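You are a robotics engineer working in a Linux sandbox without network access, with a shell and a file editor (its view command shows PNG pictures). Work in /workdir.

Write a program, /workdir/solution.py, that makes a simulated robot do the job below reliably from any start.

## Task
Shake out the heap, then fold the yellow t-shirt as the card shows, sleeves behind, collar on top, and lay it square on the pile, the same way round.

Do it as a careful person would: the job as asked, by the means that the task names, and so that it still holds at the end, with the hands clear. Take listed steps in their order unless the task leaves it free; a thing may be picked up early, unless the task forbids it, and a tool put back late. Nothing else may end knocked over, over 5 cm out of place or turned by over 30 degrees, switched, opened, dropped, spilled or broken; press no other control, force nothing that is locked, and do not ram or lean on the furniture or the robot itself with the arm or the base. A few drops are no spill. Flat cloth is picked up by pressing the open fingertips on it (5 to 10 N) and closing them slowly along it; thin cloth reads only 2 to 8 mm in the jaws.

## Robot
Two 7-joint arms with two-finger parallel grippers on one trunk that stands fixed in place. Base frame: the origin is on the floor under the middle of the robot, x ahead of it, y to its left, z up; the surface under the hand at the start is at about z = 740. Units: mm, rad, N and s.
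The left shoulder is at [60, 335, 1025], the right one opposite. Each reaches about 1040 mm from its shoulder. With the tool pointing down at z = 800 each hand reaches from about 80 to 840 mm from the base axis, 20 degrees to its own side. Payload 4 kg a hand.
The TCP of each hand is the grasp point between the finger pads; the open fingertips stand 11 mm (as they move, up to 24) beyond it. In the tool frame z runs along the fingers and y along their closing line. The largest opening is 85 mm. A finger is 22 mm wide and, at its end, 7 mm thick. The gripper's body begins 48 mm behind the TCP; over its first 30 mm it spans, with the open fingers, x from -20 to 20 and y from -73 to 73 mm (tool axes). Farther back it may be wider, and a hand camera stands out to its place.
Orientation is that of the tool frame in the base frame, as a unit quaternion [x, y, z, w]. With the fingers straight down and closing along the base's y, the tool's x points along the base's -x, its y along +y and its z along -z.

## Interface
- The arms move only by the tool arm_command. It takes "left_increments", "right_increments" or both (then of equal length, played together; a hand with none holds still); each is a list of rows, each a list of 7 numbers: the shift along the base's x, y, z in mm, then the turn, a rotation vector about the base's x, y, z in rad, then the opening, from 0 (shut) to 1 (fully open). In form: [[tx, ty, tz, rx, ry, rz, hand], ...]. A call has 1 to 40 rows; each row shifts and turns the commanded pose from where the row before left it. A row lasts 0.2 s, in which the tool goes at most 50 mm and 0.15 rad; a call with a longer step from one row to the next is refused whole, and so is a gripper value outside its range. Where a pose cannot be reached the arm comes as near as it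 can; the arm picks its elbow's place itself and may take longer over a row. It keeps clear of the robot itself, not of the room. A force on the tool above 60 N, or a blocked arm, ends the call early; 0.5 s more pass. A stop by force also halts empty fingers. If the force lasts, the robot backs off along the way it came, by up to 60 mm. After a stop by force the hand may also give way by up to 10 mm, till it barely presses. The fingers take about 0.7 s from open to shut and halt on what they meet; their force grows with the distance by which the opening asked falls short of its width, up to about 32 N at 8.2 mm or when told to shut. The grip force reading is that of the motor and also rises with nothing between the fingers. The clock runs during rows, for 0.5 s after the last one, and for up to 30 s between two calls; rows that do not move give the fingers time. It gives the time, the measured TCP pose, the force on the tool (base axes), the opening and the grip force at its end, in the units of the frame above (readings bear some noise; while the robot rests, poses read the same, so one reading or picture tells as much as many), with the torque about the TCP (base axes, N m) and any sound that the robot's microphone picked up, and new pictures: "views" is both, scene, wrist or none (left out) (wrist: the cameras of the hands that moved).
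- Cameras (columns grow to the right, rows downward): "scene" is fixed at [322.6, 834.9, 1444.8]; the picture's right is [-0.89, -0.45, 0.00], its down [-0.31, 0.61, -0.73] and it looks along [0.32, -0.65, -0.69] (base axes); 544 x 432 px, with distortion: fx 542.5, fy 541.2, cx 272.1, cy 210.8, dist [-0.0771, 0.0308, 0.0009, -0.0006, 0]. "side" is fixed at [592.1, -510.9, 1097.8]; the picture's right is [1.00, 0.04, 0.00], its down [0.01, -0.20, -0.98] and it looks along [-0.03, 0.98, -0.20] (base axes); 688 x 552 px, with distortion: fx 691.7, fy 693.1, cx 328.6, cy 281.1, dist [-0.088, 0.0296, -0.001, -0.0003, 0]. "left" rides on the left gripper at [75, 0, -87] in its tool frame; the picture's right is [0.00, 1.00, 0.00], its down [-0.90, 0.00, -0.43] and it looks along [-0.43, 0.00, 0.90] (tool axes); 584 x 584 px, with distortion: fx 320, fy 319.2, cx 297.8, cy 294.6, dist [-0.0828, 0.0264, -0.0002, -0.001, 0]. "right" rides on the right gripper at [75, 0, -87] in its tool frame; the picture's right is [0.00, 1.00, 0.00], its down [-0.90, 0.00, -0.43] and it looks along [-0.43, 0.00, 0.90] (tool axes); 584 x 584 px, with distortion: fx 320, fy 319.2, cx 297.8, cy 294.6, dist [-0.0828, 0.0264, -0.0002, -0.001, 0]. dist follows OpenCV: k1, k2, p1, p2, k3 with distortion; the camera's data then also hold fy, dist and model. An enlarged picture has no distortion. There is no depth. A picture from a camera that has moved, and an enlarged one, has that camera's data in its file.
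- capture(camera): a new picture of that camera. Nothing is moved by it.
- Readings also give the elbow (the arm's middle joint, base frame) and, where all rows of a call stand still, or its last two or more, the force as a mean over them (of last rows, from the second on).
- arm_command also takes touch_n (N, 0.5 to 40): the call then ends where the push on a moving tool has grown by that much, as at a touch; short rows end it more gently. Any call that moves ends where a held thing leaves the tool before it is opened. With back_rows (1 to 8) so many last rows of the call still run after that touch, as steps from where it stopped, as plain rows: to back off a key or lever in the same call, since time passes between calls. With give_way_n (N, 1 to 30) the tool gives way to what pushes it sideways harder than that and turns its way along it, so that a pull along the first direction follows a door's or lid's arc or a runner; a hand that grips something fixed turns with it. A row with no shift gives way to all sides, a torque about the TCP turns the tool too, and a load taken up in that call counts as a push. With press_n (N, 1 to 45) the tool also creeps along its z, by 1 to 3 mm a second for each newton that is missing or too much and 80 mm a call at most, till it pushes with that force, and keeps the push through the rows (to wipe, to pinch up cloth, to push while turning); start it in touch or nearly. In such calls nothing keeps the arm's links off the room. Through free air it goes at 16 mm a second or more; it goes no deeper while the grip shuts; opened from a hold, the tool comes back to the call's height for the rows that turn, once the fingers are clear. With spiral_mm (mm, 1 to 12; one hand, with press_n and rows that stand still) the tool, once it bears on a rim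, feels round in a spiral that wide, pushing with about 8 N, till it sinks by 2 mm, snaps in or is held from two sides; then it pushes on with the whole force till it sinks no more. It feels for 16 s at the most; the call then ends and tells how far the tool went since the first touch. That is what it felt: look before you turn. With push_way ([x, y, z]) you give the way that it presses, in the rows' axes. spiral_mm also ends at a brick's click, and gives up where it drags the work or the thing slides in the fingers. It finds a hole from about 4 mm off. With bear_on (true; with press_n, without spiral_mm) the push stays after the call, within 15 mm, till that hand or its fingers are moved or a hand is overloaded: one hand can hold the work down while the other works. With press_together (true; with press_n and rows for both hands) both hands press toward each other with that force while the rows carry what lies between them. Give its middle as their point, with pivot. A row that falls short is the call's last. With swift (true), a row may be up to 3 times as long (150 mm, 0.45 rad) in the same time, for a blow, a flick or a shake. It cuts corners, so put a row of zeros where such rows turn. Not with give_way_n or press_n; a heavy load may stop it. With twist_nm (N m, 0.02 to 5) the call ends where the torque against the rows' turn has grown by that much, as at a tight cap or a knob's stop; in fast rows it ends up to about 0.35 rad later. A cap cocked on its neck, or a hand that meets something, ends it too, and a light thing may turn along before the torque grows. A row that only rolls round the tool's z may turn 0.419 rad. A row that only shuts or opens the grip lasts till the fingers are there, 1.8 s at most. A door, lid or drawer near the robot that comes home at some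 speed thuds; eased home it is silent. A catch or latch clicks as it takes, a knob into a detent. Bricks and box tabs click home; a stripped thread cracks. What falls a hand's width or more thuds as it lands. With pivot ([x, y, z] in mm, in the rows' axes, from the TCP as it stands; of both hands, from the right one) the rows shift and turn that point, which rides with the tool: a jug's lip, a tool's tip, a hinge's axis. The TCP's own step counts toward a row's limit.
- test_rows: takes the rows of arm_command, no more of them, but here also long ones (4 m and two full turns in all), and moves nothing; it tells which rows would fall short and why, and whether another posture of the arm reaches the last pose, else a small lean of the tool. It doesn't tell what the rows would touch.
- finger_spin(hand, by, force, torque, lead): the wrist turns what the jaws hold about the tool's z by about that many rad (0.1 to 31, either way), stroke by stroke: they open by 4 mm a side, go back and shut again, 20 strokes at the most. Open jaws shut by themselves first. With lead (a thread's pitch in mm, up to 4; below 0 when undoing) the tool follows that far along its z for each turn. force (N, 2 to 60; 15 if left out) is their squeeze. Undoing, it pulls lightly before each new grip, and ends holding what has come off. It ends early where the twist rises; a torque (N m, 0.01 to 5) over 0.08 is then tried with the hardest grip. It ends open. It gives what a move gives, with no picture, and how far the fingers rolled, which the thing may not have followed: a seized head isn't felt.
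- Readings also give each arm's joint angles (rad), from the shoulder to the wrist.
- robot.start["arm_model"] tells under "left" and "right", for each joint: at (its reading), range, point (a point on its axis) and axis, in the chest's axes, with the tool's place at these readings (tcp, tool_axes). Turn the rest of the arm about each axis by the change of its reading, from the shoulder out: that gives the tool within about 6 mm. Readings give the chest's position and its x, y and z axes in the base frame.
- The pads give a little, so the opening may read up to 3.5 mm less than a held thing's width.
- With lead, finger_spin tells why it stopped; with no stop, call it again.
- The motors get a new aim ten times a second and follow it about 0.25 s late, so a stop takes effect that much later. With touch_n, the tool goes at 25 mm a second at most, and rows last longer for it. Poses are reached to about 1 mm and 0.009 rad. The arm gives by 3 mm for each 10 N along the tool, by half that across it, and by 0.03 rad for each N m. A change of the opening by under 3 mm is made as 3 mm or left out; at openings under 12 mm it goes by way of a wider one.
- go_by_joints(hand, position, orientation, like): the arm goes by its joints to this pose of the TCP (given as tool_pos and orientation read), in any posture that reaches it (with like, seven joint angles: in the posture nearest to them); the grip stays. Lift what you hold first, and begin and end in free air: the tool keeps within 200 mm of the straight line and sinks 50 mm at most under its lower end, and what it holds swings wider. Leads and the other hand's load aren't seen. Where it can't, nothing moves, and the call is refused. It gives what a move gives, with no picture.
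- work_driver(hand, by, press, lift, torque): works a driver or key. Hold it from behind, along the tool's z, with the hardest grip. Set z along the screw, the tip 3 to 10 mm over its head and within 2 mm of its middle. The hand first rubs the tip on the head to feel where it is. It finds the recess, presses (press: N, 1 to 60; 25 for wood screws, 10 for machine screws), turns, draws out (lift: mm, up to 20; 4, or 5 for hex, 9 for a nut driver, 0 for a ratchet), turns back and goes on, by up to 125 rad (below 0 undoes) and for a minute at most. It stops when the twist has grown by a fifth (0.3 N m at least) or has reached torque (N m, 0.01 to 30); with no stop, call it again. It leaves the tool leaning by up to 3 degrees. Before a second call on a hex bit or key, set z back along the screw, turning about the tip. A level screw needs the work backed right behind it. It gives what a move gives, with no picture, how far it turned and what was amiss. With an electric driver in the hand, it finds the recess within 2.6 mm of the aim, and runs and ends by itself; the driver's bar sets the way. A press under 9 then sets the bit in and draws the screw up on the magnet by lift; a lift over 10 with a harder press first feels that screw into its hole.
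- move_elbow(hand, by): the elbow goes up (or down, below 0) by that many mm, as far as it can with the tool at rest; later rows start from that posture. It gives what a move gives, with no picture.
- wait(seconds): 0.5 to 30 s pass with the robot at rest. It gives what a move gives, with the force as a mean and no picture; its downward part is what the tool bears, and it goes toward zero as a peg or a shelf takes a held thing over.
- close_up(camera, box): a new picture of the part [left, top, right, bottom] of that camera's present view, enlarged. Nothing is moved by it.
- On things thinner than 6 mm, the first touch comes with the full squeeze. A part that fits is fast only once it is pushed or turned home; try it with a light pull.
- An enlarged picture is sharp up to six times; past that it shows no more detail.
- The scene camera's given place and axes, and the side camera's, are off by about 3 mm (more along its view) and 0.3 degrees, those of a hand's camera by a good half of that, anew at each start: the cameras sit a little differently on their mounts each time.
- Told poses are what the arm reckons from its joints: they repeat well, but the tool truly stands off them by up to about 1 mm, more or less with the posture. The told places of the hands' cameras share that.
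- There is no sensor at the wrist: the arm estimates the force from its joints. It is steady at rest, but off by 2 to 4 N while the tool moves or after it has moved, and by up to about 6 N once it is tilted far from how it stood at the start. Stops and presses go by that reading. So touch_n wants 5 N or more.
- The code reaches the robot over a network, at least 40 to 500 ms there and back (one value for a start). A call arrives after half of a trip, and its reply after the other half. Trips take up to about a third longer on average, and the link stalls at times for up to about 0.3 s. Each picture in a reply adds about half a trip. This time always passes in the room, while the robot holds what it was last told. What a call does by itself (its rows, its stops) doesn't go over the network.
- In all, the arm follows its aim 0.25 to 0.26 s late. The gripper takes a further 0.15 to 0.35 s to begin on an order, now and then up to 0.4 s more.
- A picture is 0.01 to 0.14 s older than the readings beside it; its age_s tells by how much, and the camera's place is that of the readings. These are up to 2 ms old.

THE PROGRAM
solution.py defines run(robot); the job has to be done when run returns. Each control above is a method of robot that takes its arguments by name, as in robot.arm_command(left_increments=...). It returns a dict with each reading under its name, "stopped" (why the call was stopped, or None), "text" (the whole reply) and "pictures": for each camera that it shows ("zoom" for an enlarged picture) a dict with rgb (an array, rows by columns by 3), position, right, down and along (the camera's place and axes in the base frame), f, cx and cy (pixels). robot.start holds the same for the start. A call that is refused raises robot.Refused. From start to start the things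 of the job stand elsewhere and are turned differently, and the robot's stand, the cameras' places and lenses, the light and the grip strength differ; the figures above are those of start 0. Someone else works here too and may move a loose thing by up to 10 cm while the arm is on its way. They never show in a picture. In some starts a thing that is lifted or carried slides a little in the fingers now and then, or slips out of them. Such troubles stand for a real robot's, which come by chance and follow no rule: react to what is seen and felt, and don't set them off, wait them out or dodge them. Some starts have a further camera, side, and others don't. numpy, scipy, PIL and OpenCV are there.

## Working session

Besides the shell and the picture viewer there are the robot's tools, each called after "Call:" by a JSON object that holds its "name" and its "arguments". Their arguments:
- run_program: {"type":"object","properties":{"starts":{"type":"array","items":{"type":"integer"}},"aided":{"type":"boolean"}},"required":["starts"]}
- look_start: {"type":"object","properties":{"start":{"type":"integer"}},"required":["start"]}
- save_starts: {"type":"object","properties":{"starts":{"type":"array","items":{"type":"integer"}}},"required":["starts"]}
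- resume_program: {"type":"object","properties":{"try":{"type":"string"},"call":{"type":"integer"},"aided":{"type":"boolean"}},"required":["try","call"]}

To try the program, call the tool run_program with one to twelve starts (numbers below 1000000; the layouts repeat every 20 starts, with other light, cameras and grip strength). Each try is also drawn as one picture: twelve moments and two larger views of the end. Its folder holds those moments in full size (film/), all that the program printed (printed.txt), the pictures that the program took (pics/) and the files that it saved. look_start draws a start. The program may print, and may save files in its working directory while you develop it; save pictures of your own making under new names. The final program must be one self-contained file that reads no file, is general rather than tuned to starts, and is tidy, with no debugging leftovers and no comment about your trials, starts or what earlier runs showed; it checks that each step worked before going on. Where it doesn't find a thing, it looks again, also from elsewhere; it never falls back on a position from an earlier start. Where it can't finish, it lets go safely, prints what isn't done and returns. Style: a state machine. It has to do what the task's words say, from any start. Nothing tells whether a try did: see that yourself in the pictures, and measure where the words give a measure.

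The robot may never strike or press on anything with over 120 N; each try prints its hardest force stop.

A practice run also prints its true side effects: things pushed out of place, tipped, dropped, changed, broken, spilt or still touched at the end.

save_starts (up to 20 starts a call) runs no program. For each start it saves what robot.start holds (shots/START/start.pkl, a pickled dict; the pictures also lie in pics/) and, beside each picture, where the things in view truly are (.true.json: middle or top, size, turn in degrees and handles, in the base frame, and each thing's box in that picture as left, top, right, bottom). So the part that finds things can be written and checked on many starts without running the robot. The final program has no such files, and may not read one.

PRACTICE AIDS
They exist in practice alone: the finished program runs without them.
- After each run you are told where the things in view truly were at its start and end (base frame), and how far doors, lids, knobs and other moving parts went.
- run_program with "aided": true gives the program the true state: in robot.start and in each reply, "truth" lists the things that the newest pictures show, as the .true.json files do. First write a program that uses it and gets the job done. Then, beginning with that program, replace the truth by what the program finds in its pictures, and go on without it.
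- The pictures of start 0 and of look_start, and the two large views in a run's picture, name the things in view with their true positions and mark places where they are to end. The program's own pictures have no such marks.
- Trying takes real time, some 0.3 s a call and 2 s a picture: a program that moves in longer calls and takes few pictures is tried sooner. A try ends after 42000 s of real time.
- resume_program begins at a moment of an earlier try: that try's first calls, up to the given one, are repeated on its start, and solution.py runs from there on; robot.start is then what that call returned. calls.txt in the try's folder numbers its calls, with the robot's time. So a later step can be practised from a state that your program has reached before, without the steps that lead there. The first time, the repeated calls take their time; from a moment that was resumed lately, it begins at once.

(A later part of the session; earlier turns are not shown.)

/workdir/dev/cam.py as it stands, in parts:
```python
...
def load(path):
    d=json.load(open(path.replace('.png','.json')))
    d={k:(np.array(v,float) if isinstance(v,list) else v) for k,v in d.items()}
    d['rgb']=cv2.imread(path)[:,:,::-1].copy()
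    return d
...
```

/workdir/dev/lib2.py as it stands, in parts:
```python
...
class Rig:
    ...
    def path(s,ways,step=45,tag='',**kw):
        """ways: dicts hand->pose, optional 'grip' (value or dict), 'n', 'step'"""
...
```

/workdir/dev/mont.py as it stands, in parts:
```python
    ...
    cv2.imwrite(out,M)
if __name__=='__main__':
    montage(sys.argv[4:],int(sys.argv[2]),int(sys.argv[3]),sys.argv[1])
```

Call:
{"name": "run_program", "arguments": {"starts": [2,5,8,12,16,0,6,9,14,15,17,10], "aided": true}}

```text
start 2: the program ran to its end; ended at 153 s after 68 calls; force stops 0; side effects: none; picture: runs/004_start2/film.png
truly, at the start (base frame, mm): small yellow t-shirt middle [569.0, 439.0, 772.0], its own corners (two of the hem, then the upper outer ends) [[490.0, 434.0, 741.0], [562.0, 443.0, 741.0], [618.0, 341.0, 741.0], [514.0, 516.0, 741.0]], the middle of its top edge [653.0, 417.0, 745.0], 20% lying open; small folded blue t-shirt middle [613.0, -4.0, 785.0], turned -80.0 degrees; small folded cream t-shirt middle [615.0, -6.0, 764.0], turned -83.0 degrees; shirt pile board middle [613.0, -9.0, 747.0], turned -82.0 degrees
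truly, at the end (base frame, mm): small yellow t-shirt middle [590.0, -28.0, 817.0], its own corners (two of the hem, then the upper outer ends) [[692.0, 57.0, 829.0], [711.0, -27.0, 824.0], [592.0, -12.0, 824.0], [553.0, 7.0, 822.0]], the middle of its top edge [615.0, -61.0, 839.0], 25% lying open; small folded blue t-shirt middle [613.0, -4.0, 785.0], turned -80.0 degrees; small folded cream t-shirt middle [615.0, -6.0, 764.0], turned -83.0 degrees; shirt pile board middle [613.0, -9.0, 747.0], turned -82.0 degrees

start 5: the program ran to its end; ended at 69 s after 29 calls; force stops 0; side effects: none; picture: runs/004_start5/film.png
truly, at the start (base frame, mm): small yellow t-shirt middle [563.0, 421.0, 772.0], its own corners (two of the hem, then the upper outer ends) [[642.0, 425.0, 741.0], [570.0, 416.0, 741.0], [514.0, 519.0, 741.0], [618.0, 344.0, 741.0]], the middle of its top edge [479.0, 443.0, 745.0], 20% lying open; small folded blue t-shirt middle [559.0, -3.0, 785.0], turned -87.0 degrees; small folded cream t-shirt middle [559.0, -10.0, 764.0], turned -90.0 degrees; shirt pile board middle [558.0, -8.0, 747.0], turned -89.0 degrees
truly, at the end (base frame, mm): small yellow t-shirt middle [578.0, 370.0, 746.0], its own corners (two of the hem, then the upper outer ends) [[749.0, 530.0, 753.0], [756.0, 230.0, 745.0], [474.0, 189.0, 758.0], [456.0, 574.0, 753.0]], the middle of its top edge [383.0, 357.0, 742.0], 81% lying open; small folded blue t-shirt middle [559.0, -3.0, 785.0], turned -87.0 degrees; small folded cream t-shirt middle [559.0, -10.0, 764.0], turned -90.0 degrees; shirt pile board middle [558.0, -8.0, 747.0], turned -89.0 degrees

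start 8: the program ran to its end; ended at 152 s after 68 calls; force stops 0; side effects: none; picture: runs/004_start8/film.png
truly, at the start (base frame, mm): small yellow t-shirt middle [569.0, 439.0, 772.0], its own corners (two of the hem, then the upper outer ends) [[490.0, 434.0, 741.0], [562.0, 443.0, 741.0], [618.0, 341.0, 741.0], [514.0, 516.0, 741.0]], the middle of its top edge [653.0, 417.0, 745.0], 20% lying open; small folded blue t-shirt middle [575.0, -2.0, 785.0], turned -99.0 degrees; small folded cream t-shirt middle [572.0, -15.0, 764.0], turned -102.0 degrees; shirt pile board middle [573.0, -7.0, 747.0], turned -100.0 degrees
truly, at the end (base frame, mm): small yellow t-shirt middle [568.0, -51.0, 806.0], its own corners (two of the hem, then the upper outer ends) [[705.0, 34.0, 804.0], [696.0, -58.0, 800.0], [490.0, -60.0, 824.0], [506.0, -3.0, 812.0]], the middle of its top edge [577.0, -120.0, 822.0], 29% lying open; small folded blue t-shirt middle [575.0, -2.0, 785.0], turned -99.0 degrees; small folded cream t-shirt middle [572.0, -15.0, 764.0], turned -102.0 degrees; shirt pile board middle [573.0, -7.0, 747.0], turned -100.0 degrees

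start 12: the program ran to its end; ended at 195 s after 80 calls; force stops 0; side effects: none; picture: runs/004_start12/film.png
truly, at the start (base frame, mm): small yellow t-shirt middle [569.0, 439.0, 772.0], its own corners (two of the hem, then the upper outer ends) [[490.0, 434.0, 741.0], [562.0, 443.0, 741.0], [618.0, 341.0, 741.0], [514.0, 516.0, 741.0]], the middle of its top edge [653.0, 417.0, 745.0], 20% lying open; small folded blue t-shirt middle [507.0, -3.0, 785.0], turned -85.0 degrees; small folded cream t-shirt middle [509.0, -8.0, 764.0], turned -88.0 degrees; shirt pile board middle [506.0, -8.0, 747.0], turned -86.0 degrees
truly, at the end (base frame, mm): small yellow t-shirt middle [513.0, -39.0, 806.0], its own corners (two of the hem, then the upper outer ends) [[614.0, 41.0, 814.0], [648.0, -29.0, 811.0], [441.0, -125.0, 779.0], [498.0, -49.0, 809.0]], the middle of its top edge [515.0, -67.0, 813.0], 29% lying open; small folded blue t-shirt middle [507.0, -3.0, 785.0], turned -85.0 degrees; small folded cream t-shirt middle [509.0, -8.0, 764.0], turned -88.0 degrees; shirt pile board middle [506.0, -8.0, 747.0], turned -86.0 degrees

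start 16: the program ran to its end; ended at 157 s after 69 calls; force stops 0; side effects: none; picture: runs/004_start16/film.png
truly, at the start (base frame, mm): small yellow t-shirt middle [563.0, 421.0, 772.0], its own corners (two of the hem, then the upper outer ends) [[642.0, 425.0, 741.0], [570.0, 416.0, 741.0], [514.0, 519.0, 741.0], [618.0, 344.0, 741.0]], the middle of its top edge [479.0, 443.0, 745.0], 20% lying open; small folded blue t-shirt middle [594.0, -1.0, 785.0], turned -98.0 degrees; small folded cream t-shirt middle [592.0, -15.0, 764.0], turned -101.0 degrees; shirt pile board middle [593.0, -6.0, 747.0], turned -99.0 degrees
truly, at the end (base frame, mm): small yellow t-shirt middle [515.0, 32.0, 784.0], its own corners (two of the hem, then the upper outer ends) [[388.0, 231.0, 755.0], [601.0, 155.0, 748.0], [519.0, -31.0, 821.0], [390.0, -17.0, 743.0]], the middle of its top edge [605.0, -109.0, 786.0], 46% lying open; small folded blue t-shirt middle [595.0, -1.0, 785.0], turned -98.0 degrees; small folded cream t-shirt middle [592.0, -15.0, 764.0], turned -101.0 degrees; shirt pile board middle [593.0, -6.0, 747.0], turned -99.0 degrees

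start 0: the program ran to its end; ended at 157 s after 67 calls; force stops 0; side effects: none; picture: runs/004_start0/film.png
truly, at the start (base frame, mm): small yellow t-shirt middle [569.0, 439.0, 772.0], its own corners (two of the hem, then the upper outer ends) [[490.0, 434.0, 741.0], [562.0, 443.0, 741.0], [618.0, 341.0, 741.0], [514.0, 516.0, 741.0]], the middle of its top edge [653.0, 417.0, 745.0], 20% lying open; small folded blue t-shirt middle [511.0, -29.0, 785.0], turned -92.0 degrees; small folded cream t-shirt middle [509.0, -40.0, 764.0], turned -95.0 degrees; shirt pile board middle [509.0, -34.0, 747.0], turned -93.0 degrees
truly, at the end (base frame, mm): small yellow t-shirt middle [484.0, -15.0, 826.0], its own corners (two of the hem, then the upper outer ends) [[495.0, -16.0, 797.0], [606.0, -111.0, 805.0], [504.0, 13.0, 840.0], [503.0, -3.0, 838.0]], the middle of its top edge [567.0, -29.0, 809.0], 20% lying open; small folded blue t-shirt middle [511.0, -29.0, 785.0], turned -92.0 degrees; small folded cream t-shirt middle [509.0, -40.0, 764.0], turned -95.0 degrees; shirt pile board middle [509.0, -34.0, 747.0], turned -93.0 degrees

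start 6: the program ran to its end; ended at 70 s after 28 calls; force stops 0; side effects: none; picture: runs/004_start6/film.png
truly, at the start (base frame, mm): small yellow t-shirt middle [563.0, 421.0, 772.0], its own corners (two of the hem, then the upper outer ends) [[642.0, 425.0, 741.0], [570.0, 416.0, 741.0], [514.0, 519.0, 741.0], [618.0, 344.0, 741.0]], the middle of its top edge [479.0, 443.0, 745.0], 20% lying open; small folded blue t-shirt middle [596.0, -9.0, 785.0], turned -73.0 degrees; small folded cream t-shirt middle [598.0, -12.0, 764.0], turned -76.0 degrees; shirt pile board middle [596.0, -14.0, 747.0], turned -74.0 degrees
truly, at the end (base frame, mm): small yellow t-shirt middle [547.0, 369.0, 744.0], its own corners (two of the hem, then the upper outer ends) [[715.0, 507.0, 749.0], [723.0, 222.0, 743.0], [450.0, 141.0, 751.0], [470.0, 577.0, 752.0]], the middle of its top edge [348.0, 373.0, 742.0], 88% lying open; small folded blue t-shirt middle [596.0, -9.0, 785.0], turned -73.0 degrees; small folded cream t-shirt middle [598.0, -12.0, 764.0], turned -76.0 degrees; shirt pile board middle [596.0, -14.0, 747.0], turned -74.0 degrees

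start 9: the program ran to its end; ended at 74 s after 29 calls; force stops 0; side effects: none; picture: runs/004_start9/film.png
truly, at the start (base frame, mm): small yellow t-shirt middle [563.0, 421.0, 772.0], its own corners (two of the hem, then the upper outer ends) [[642.0, 425.0, 741.0], [570.0, 416.0, 741.0], [514.0, 519.0, 741.0], [618.0, 344.0, 741.0]], the middle of its top edge [479.0, 443.0, 745.0], 20% lying open; small folded blue t-shirt middle [626.0, -36.0, 785.0], turned -87.0 degrees; small folded cream t-shirt middle [627.0, -44.0, 764.0], turned -90.0 degrees; shirt pile board middle [625.0, -41.0, 747.0], turned -88.0 degrees
truly, at the end (base frame, mm): small yellow t-shirt middle [575.0, 325.0, 744.0], its own corners (two of the hem, then the upper outer ends) [[752.0, 476.0, 751.0], [749.0, 172.0, 756.0], [474.0, 95.0, 747.0], [475.0, 554.0, 755.0]], the middle of its top edge [380.0, 327.0, 742.0], 89% lying open; small folded blue t-shirt middle [626.0, -36.0, 785.0], turned -87.0 degrees; small folded cream t-shirt middle [627.0, -44.0, 764.0], turned -90.0 degrees; shirt pile board middle [625.0, -41.0, 747.0], turned -88.0 degrees

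start 14: the program ran to its end; ended at 153 s after 68 calls; force stops 0; side effects: none; picture: runs/004_start14/film.png
truly, at the start (base frame, mm): small yellow t-shirt middle [569.0, 439.0, 772.0], its own corners (two of the hem, then the upper outer ends) [[490.0, 435.0, 741.0], [562.0, 444.0, 741.0], [618.0, 341.0, 741.0], [514.0, 516.0, 741.0]], the middle of its top edge [653.0, 417.0, 745.0], 20% lying open; small folded blue t-shirt middle [575.0, -8.0, 785.0], turned -110.0 degrees; small folded cream t-shirt middle [569.0, -12.0, 764.0], turned -113.0 degrees; shirt pile board middle [572.0, -12.0, 747.0], turned -112.0 degrees
truly, at the end (base frame, mm): small yellow t-shirt middle [520.0, 52.0, 787.0], its own corners (two of the hem, then the upper outer ends) [[659.0, 8.0, 826.0], [639.0, -100.0, 812.0], [427.0, 100.0, 749.0], [477.0, 120.0, 766.0]], the middle of its top edge [399.0, 163.0, 744.0], 39% lying open; small folded blue t-shirt middle [575.0, -8.0, 785.0], turned -110.0 degrees; small folded cream t-shirt middle [569.0, -12.0, 764.0], turned -113.0 degrees; shirt pile board middle [572.0, -12.0, 747.0], turned -112.0 degrees

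start 15: the program ran to its end; ended at 45 s after 19 calls; force stops 0; side effects: none; picture: runs/004_start15/film.png
truly, at the start (base frame, mm): small yellow t-shirt middle [569.0, 439.0, 772.0], its own corners (two of the hem, then the upper outer ends) [[490.0, 434.0, 741.0], [562.0, 443.0, 741.0], [618.0, 341.0, 741.0], [514.0, 516.0, 741.0]], the middle of its top edge [653.0, 417.0, 745.0], 20% lying open; small folded blue t-shirt middle [593.0, -19.0, 785.0], turned -75.0 degrees; small folded cream t-shirt middle [595.0, -21.0, 764.0], turned -78.0 degrees; shirt pile board middle [593.0, -24.0, 747.0], turned -76.0 degrees
truly, at the end (base frame, mm): small yellow t-shirt middle [705.0, 354.0, 762.0], its own corners (two of the hem, then the upper outer ends) [[714.0, 237.0, 770.0], [711.0, 453.0, 742.0], [664.0, 386.0, 741.0], [683.0, 476.0, 776.0]], the middle of its top edge [702.0, 280.0, 767.0], 21% lying open; small folded blue t-shirt middle [593.0, -19.0, 785.0], turned -75.0 degrees; small folded cream t-shirt middle [595.0, -21.0, 764.0], turned -78.0 degrees; shirt pile board middle [593.0, -24.0, 747.0], turned -76.0 degrees

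start 17: the program ran to its end; ended at 69 s after 29 calls; force stops 0; side effects: none; picture: runs/004_start17/film.png
truly, at the start (base frame, mm): small yellow t-shirt middle [563.0, 421.0, 772.0], its own corners (two of the hem, then the upper outer ends) [[642.0, 425.0, 741.0], [570.0, 416.0, 741.0], [514.0, 519.0, 741.0], [618.0, 344.0, 741.0]], the middle of its top edge [479.0, 443.0, 745.0], 20% lying open; small folded blue t-shirt middle [609.0, -15.0, 785.0], turned -88.0 degrees; small folded cream t-shirt middle [609.0, -23.0, 764.0], turned -90.0 degrees; shirt pile board middle [608.0, -20.0, 747.0], turned -89.0 degrees
truly, at the end (base frame, mm): small yellow t-shirt middle [552.0, 344.0, 746.0], its own corners (two of the hem, then the upper outer ends) [[721.0, 501.0, 747.0], [729.0, 196.0, 753.0], [448.0, 175.0, 748.0], [437.0, 532.0, 764.0]], the middle of its top edge [360.0, 332.0, 742.0], 80% lying open; small folded blue t-shirt middle [609.0, -15.0, 785.0], turned -88.0 degrees; small folded cream t-shirt middle [609.0, -23.0, 764.0], turned -90.0 degrees; shirt pile board middle [608.0, -20.0, 747.0], turned -89.0 degrees

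start 10: the program ran to its end; ended at 73 s after 28 calls; force stops 0; side effects: none; picture: runs/004_start10/film.png
truly, at the start (base frame, mm): small yellow t-shirt middle [563.0, 421.0, 772.0], its own corners (two of the hem, then the upper outer ends) [[642.0, 425.0, 741.0], [570.0, 416.0, 741.0], [514.0, 519.0, 741.0], [618.0, 344.0, 741.0]], the middle of its top edge [479.0, 443.0, 745.0], 20% lying open; small folded blue t-shirt middle [632.0, -5.0, 785.0], turned -76.0 degrees; small folded cream t-shirt middle [634.0, -7.0, 764.0], turned -78.0 degrees; shirt pile board middle [632.0, -10.0, 747.0], turned -77.0 degrees
truly, at the end (base frame, mm): small yellow t-shirt middle [550.0, 354.0, 745.0], its own corners (two of the hem, then the upper outer ends) [[716.0, 494.0, 759.0], [726.0, 209.0, 755.0], [457.0, 124.0, 747.0], [453.0, 563.0, 753.0]], the middle of its top edge [352.0, 357.0, 742.0], 86% lying open; small folded blue t-shirt middle [632.0, -5.0, 785.0], turned -76.0 degrees; small folded cream t-shirt middle [634.0, -7.0, 764.0], turned -78.0 degrees; shirt pile board middle [632.0, -10.0, 747.0], turned -77.0 degrees
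```

```bash
cd /workdir; ls runs/004_start2; cat > dev/sheet.py <<'E'
import sys,pickle,glob,os,numpy as np,cv2
def sheet(run,name,out,cols=4,w=400,starts=None):
    ims=[]
    ds=sorted(glob.glob(f'/workdir/runs/{run}_start*'),key=lambda d:int(d.split('start')[1]))
    for d in ds:
        k=int(d.split('start')[1])
        if starts and k not in starts: continue
        for nm in name.split(','):
            f=f'{d}/{nm}.pkl'
            if not os.path.exists(f): continue
            p=pickle.load(open(f,'rb')); im=cv2.cvtColor(np.asarray(p['rgb']).astype(np.uint8),cv2.COLOR_RGB2BGR)
            im=cv2.resize(im,(w,int(w*im.shape[0]/im.shape[1])),interpolation=cv2.INTER_AREA)
            cv2.putText(im,f'{k} {nm}',(4,16),0,.55,(0,0,0),3);cv2.putText(im,f'{k} {nm}',(4,16),0,.55,(255,255,255),1); ims.append(im)
    h=max(i.shape[0] for i in ims); ims=[np.pad(i,((0,h-i.shape[0]),(0,0),(0,0))) for i in ims]
    while len(ims)%cols: ims.append(np.zeros_like(ims[0]))
    cv2.imwrite(out,np.vstack([np.hstack(ims[i:i+cols]) for i in range(0,len(ims),cols)]))
if __name__=='__main__':
    a=sys.argv; sheet(a[1],a[2],a[3],int(a[4]) if len(a)>4 else 4,int(a[5]) if len(a)>5 else 400,[int(x) for x in a[6:]])
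E
python3 dev/sheet.py 004 s1_zoom out/a.png; python3 dev/sheet.py 004 flat_zoom out/b.png; tail -n1 runs/004_*/log.txt | cut -c1-80 | head -40
```

```text
calls.txt
carry_scene.pkl
carry_side.pkl
end_scene.pkl
end_side.pkl
end_wide.pkl
end_zoom.pkl
film
film.png
flat_wide.pkl
flat_zoom.pkl
fold-1_scene.pkl
fold1_scene.pkl
hang_scene.pkl
hang_side.pkl
heap_wide.pkl
heap_zoom.pkl
hem_scene.pkl
laid_scene.pkl
log.txt
packet_wide.pkl
packet_zoom.pkl
pics
printed.txt
s1_wide.pkl
s1_zoom.pkl
side1_wide.pkl
side1_zoom.pkl
side2_wide.pkl
side2_zoom.pkl
solution.py
top_left.pkl
top_right.pkl
==> runs/004_start0/log.txt <==
     truth end {'centre': [484, -15, 826], 'corners': [[604, 28, 808], [431, 56,

==> runs/004_start10/log.txt <==
     truth flat {'centre': [550, 354, 745], 'corners': [[743, 220, 753], [725, 5

==> runs/004_start12/log.txt <==
     truth end {'centre': [513, -39, 806], 'corners': [[633, -83, 795], [599, 87

==> runs/004_start14/log.txt <==
     truth end {'centre': [520, 52, 787], 'corners': [[702, 24, 802], [425, 210,

==> runs/004_start15/log.txt <==
no hem

==> runs/004_start16/log.txt <==
     truth end {'centre': [515, 32, 784], 'corners': [[656, -108, 795], [611, 16

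==> runs/004_start17/log.txt <==
     truth flat {'centre': [552, 344, 746], 'corners': [[745, 206, 751], [730, 5

==> runs/004_start2/log.txt <==
     truth end {'centre': [590, -28, 817], 'corners': [[733, -63, 810], [688, 96

==> runs/004_start5/log.txt <==
     truth flat {'centre': [578, 370, 746], 'corners': [[782, 241, 747], [756, 5

==> runs/004_start6/log.txt <==
     truth flat {'centre': [547, 369, 744], 'corners': [[741, 225, 753], [733, 5

==> runs/004_start8/log.txt <==
     truth end {'centre': [568, -51, 806], 'corners': [[712, 75, 783], [487, 20,

==> runs/004_start9/log.txt <==
     truth flat {'centre': [575, 325, 744], 'corners': [[772, 174, 743], [768, 4
```

View /workdir/out/a.png

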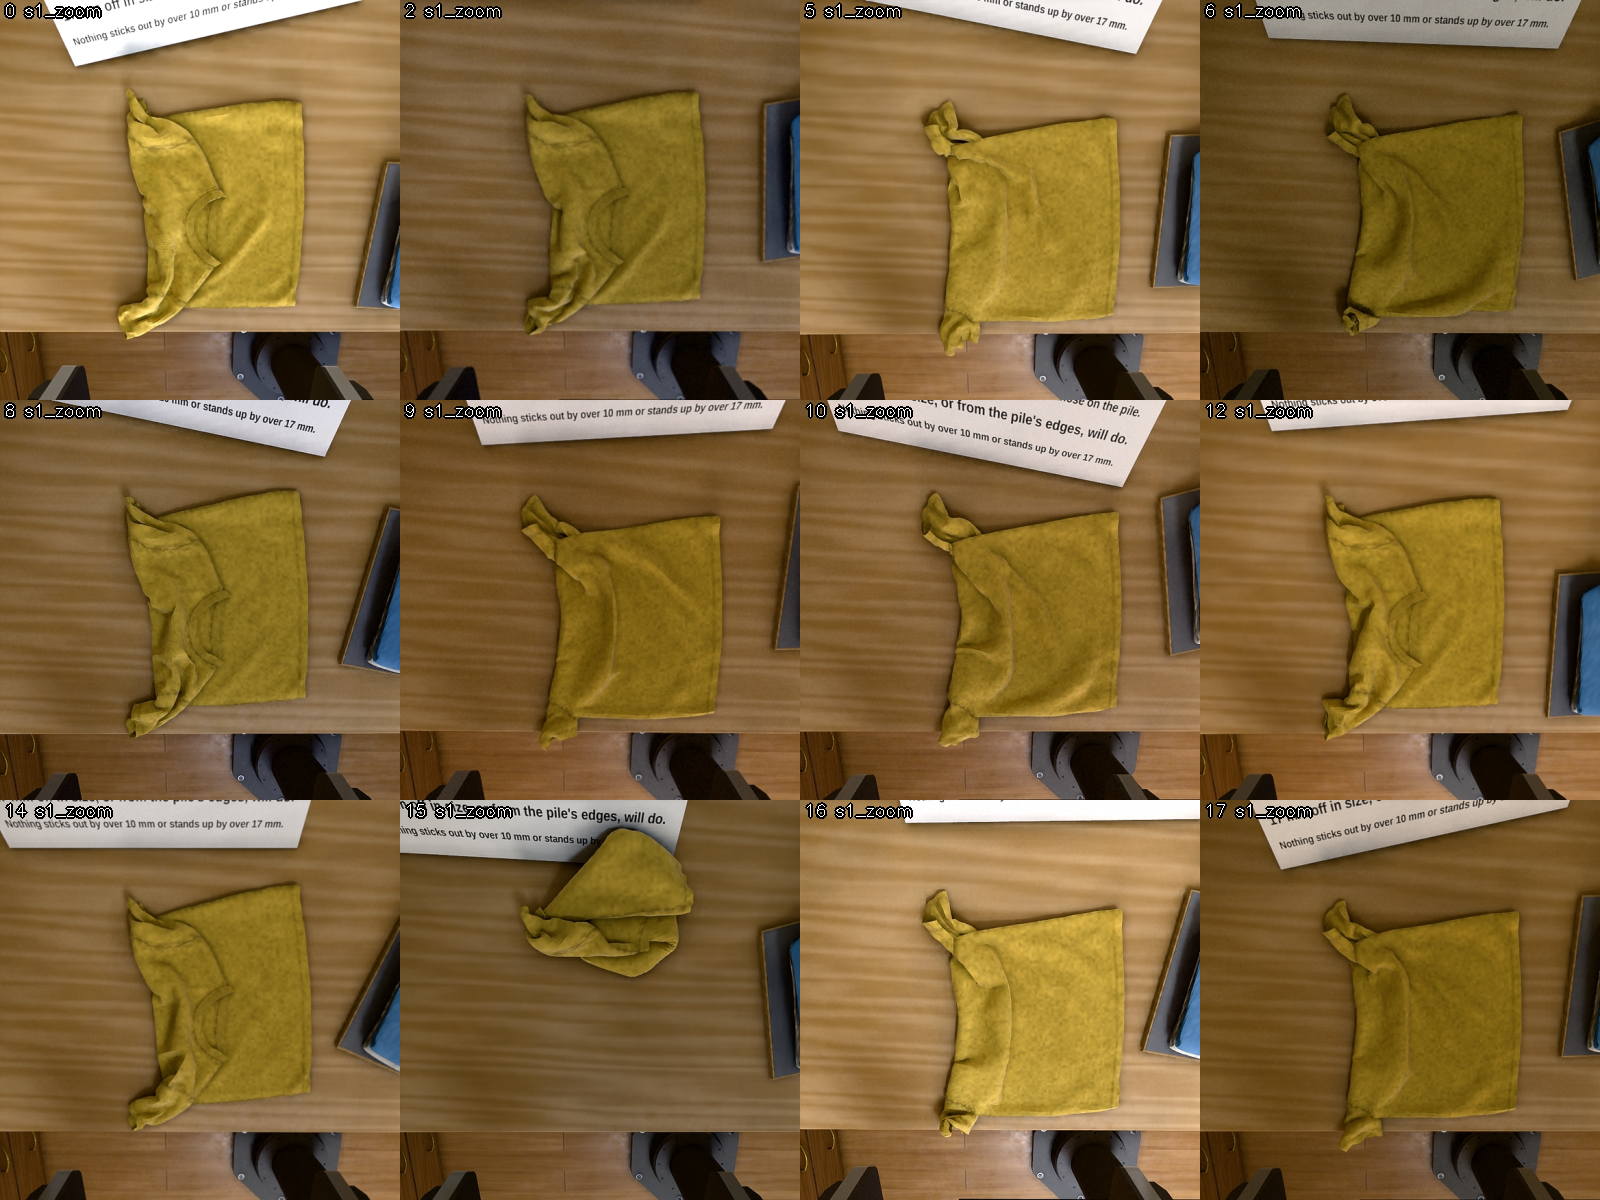

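View /workdir/out/b.png

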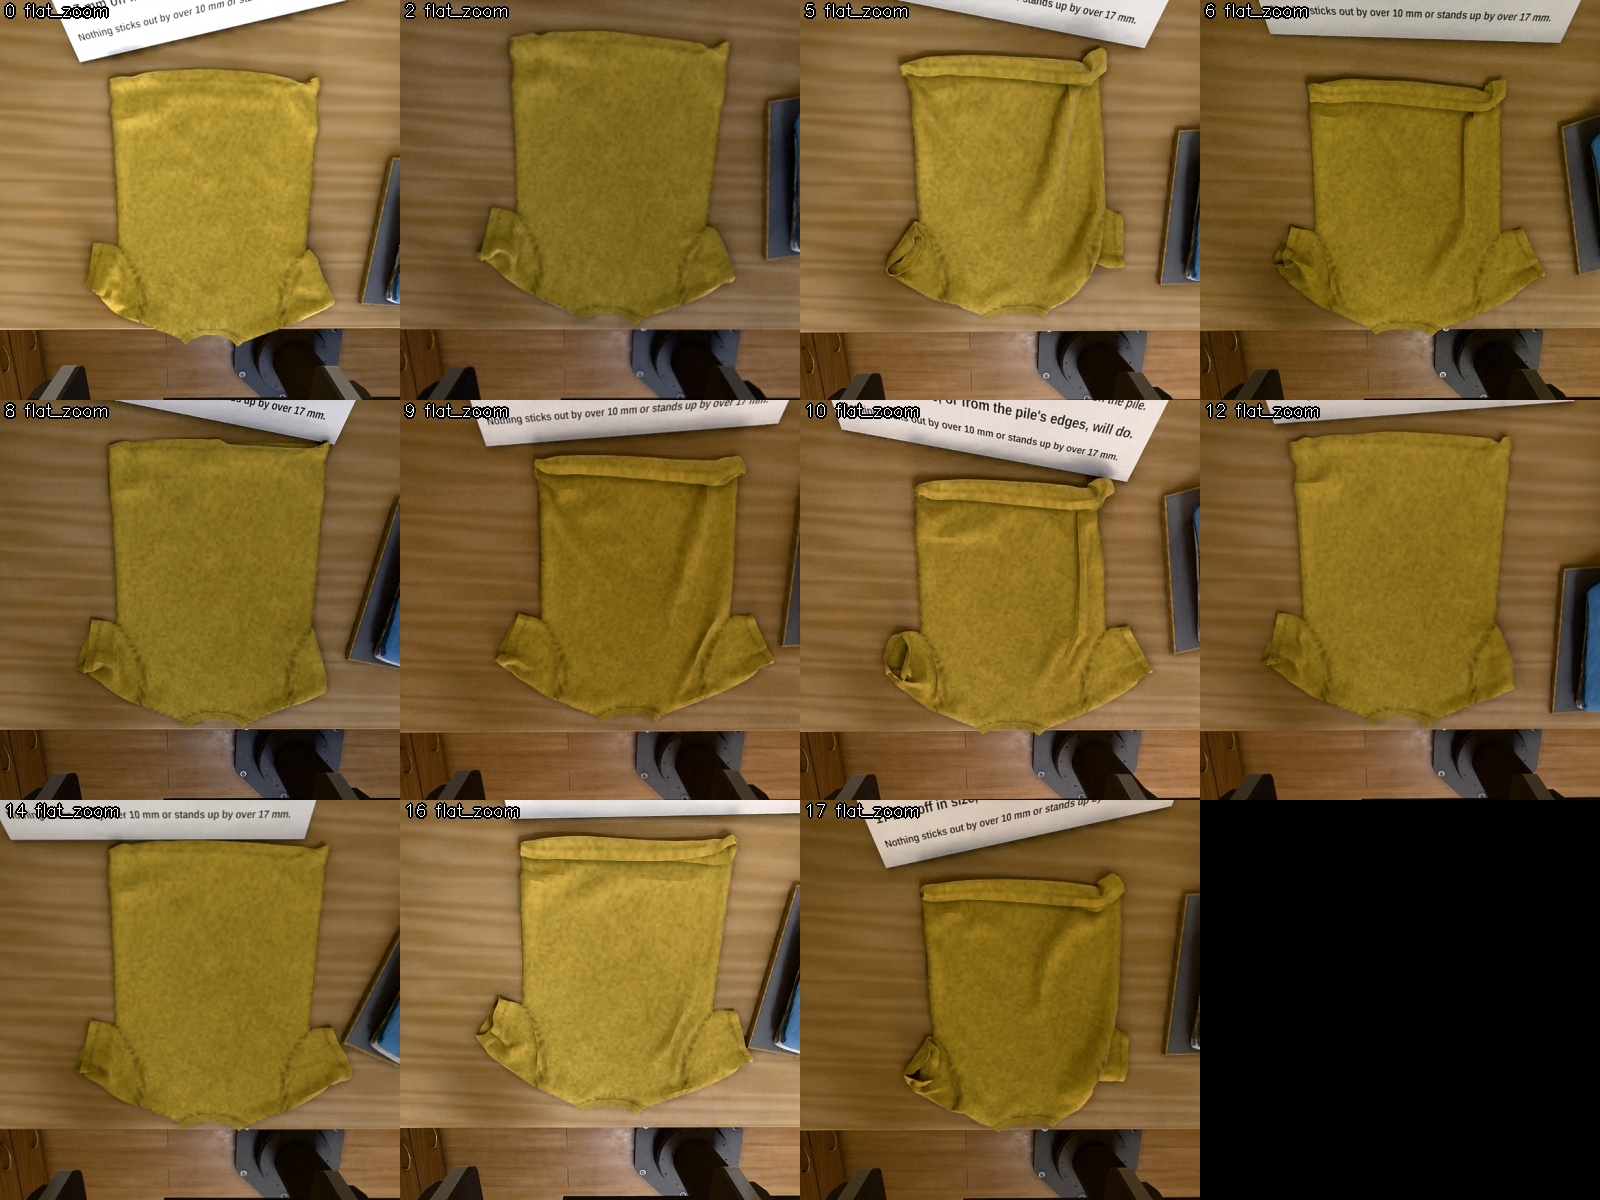

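```bash
cd /workdir && python3 dev/sheet.py 004 side1_zoom,side2_zoom,packet_zoom,end_zoom out/a.png 4 380 2 8 12; python3 dev/sheet.py 004 side1_zoom,side2_zoom,packet_zoom,end_zoom out/b.png 4 380 0 14 16
```

```text
(no output)
```

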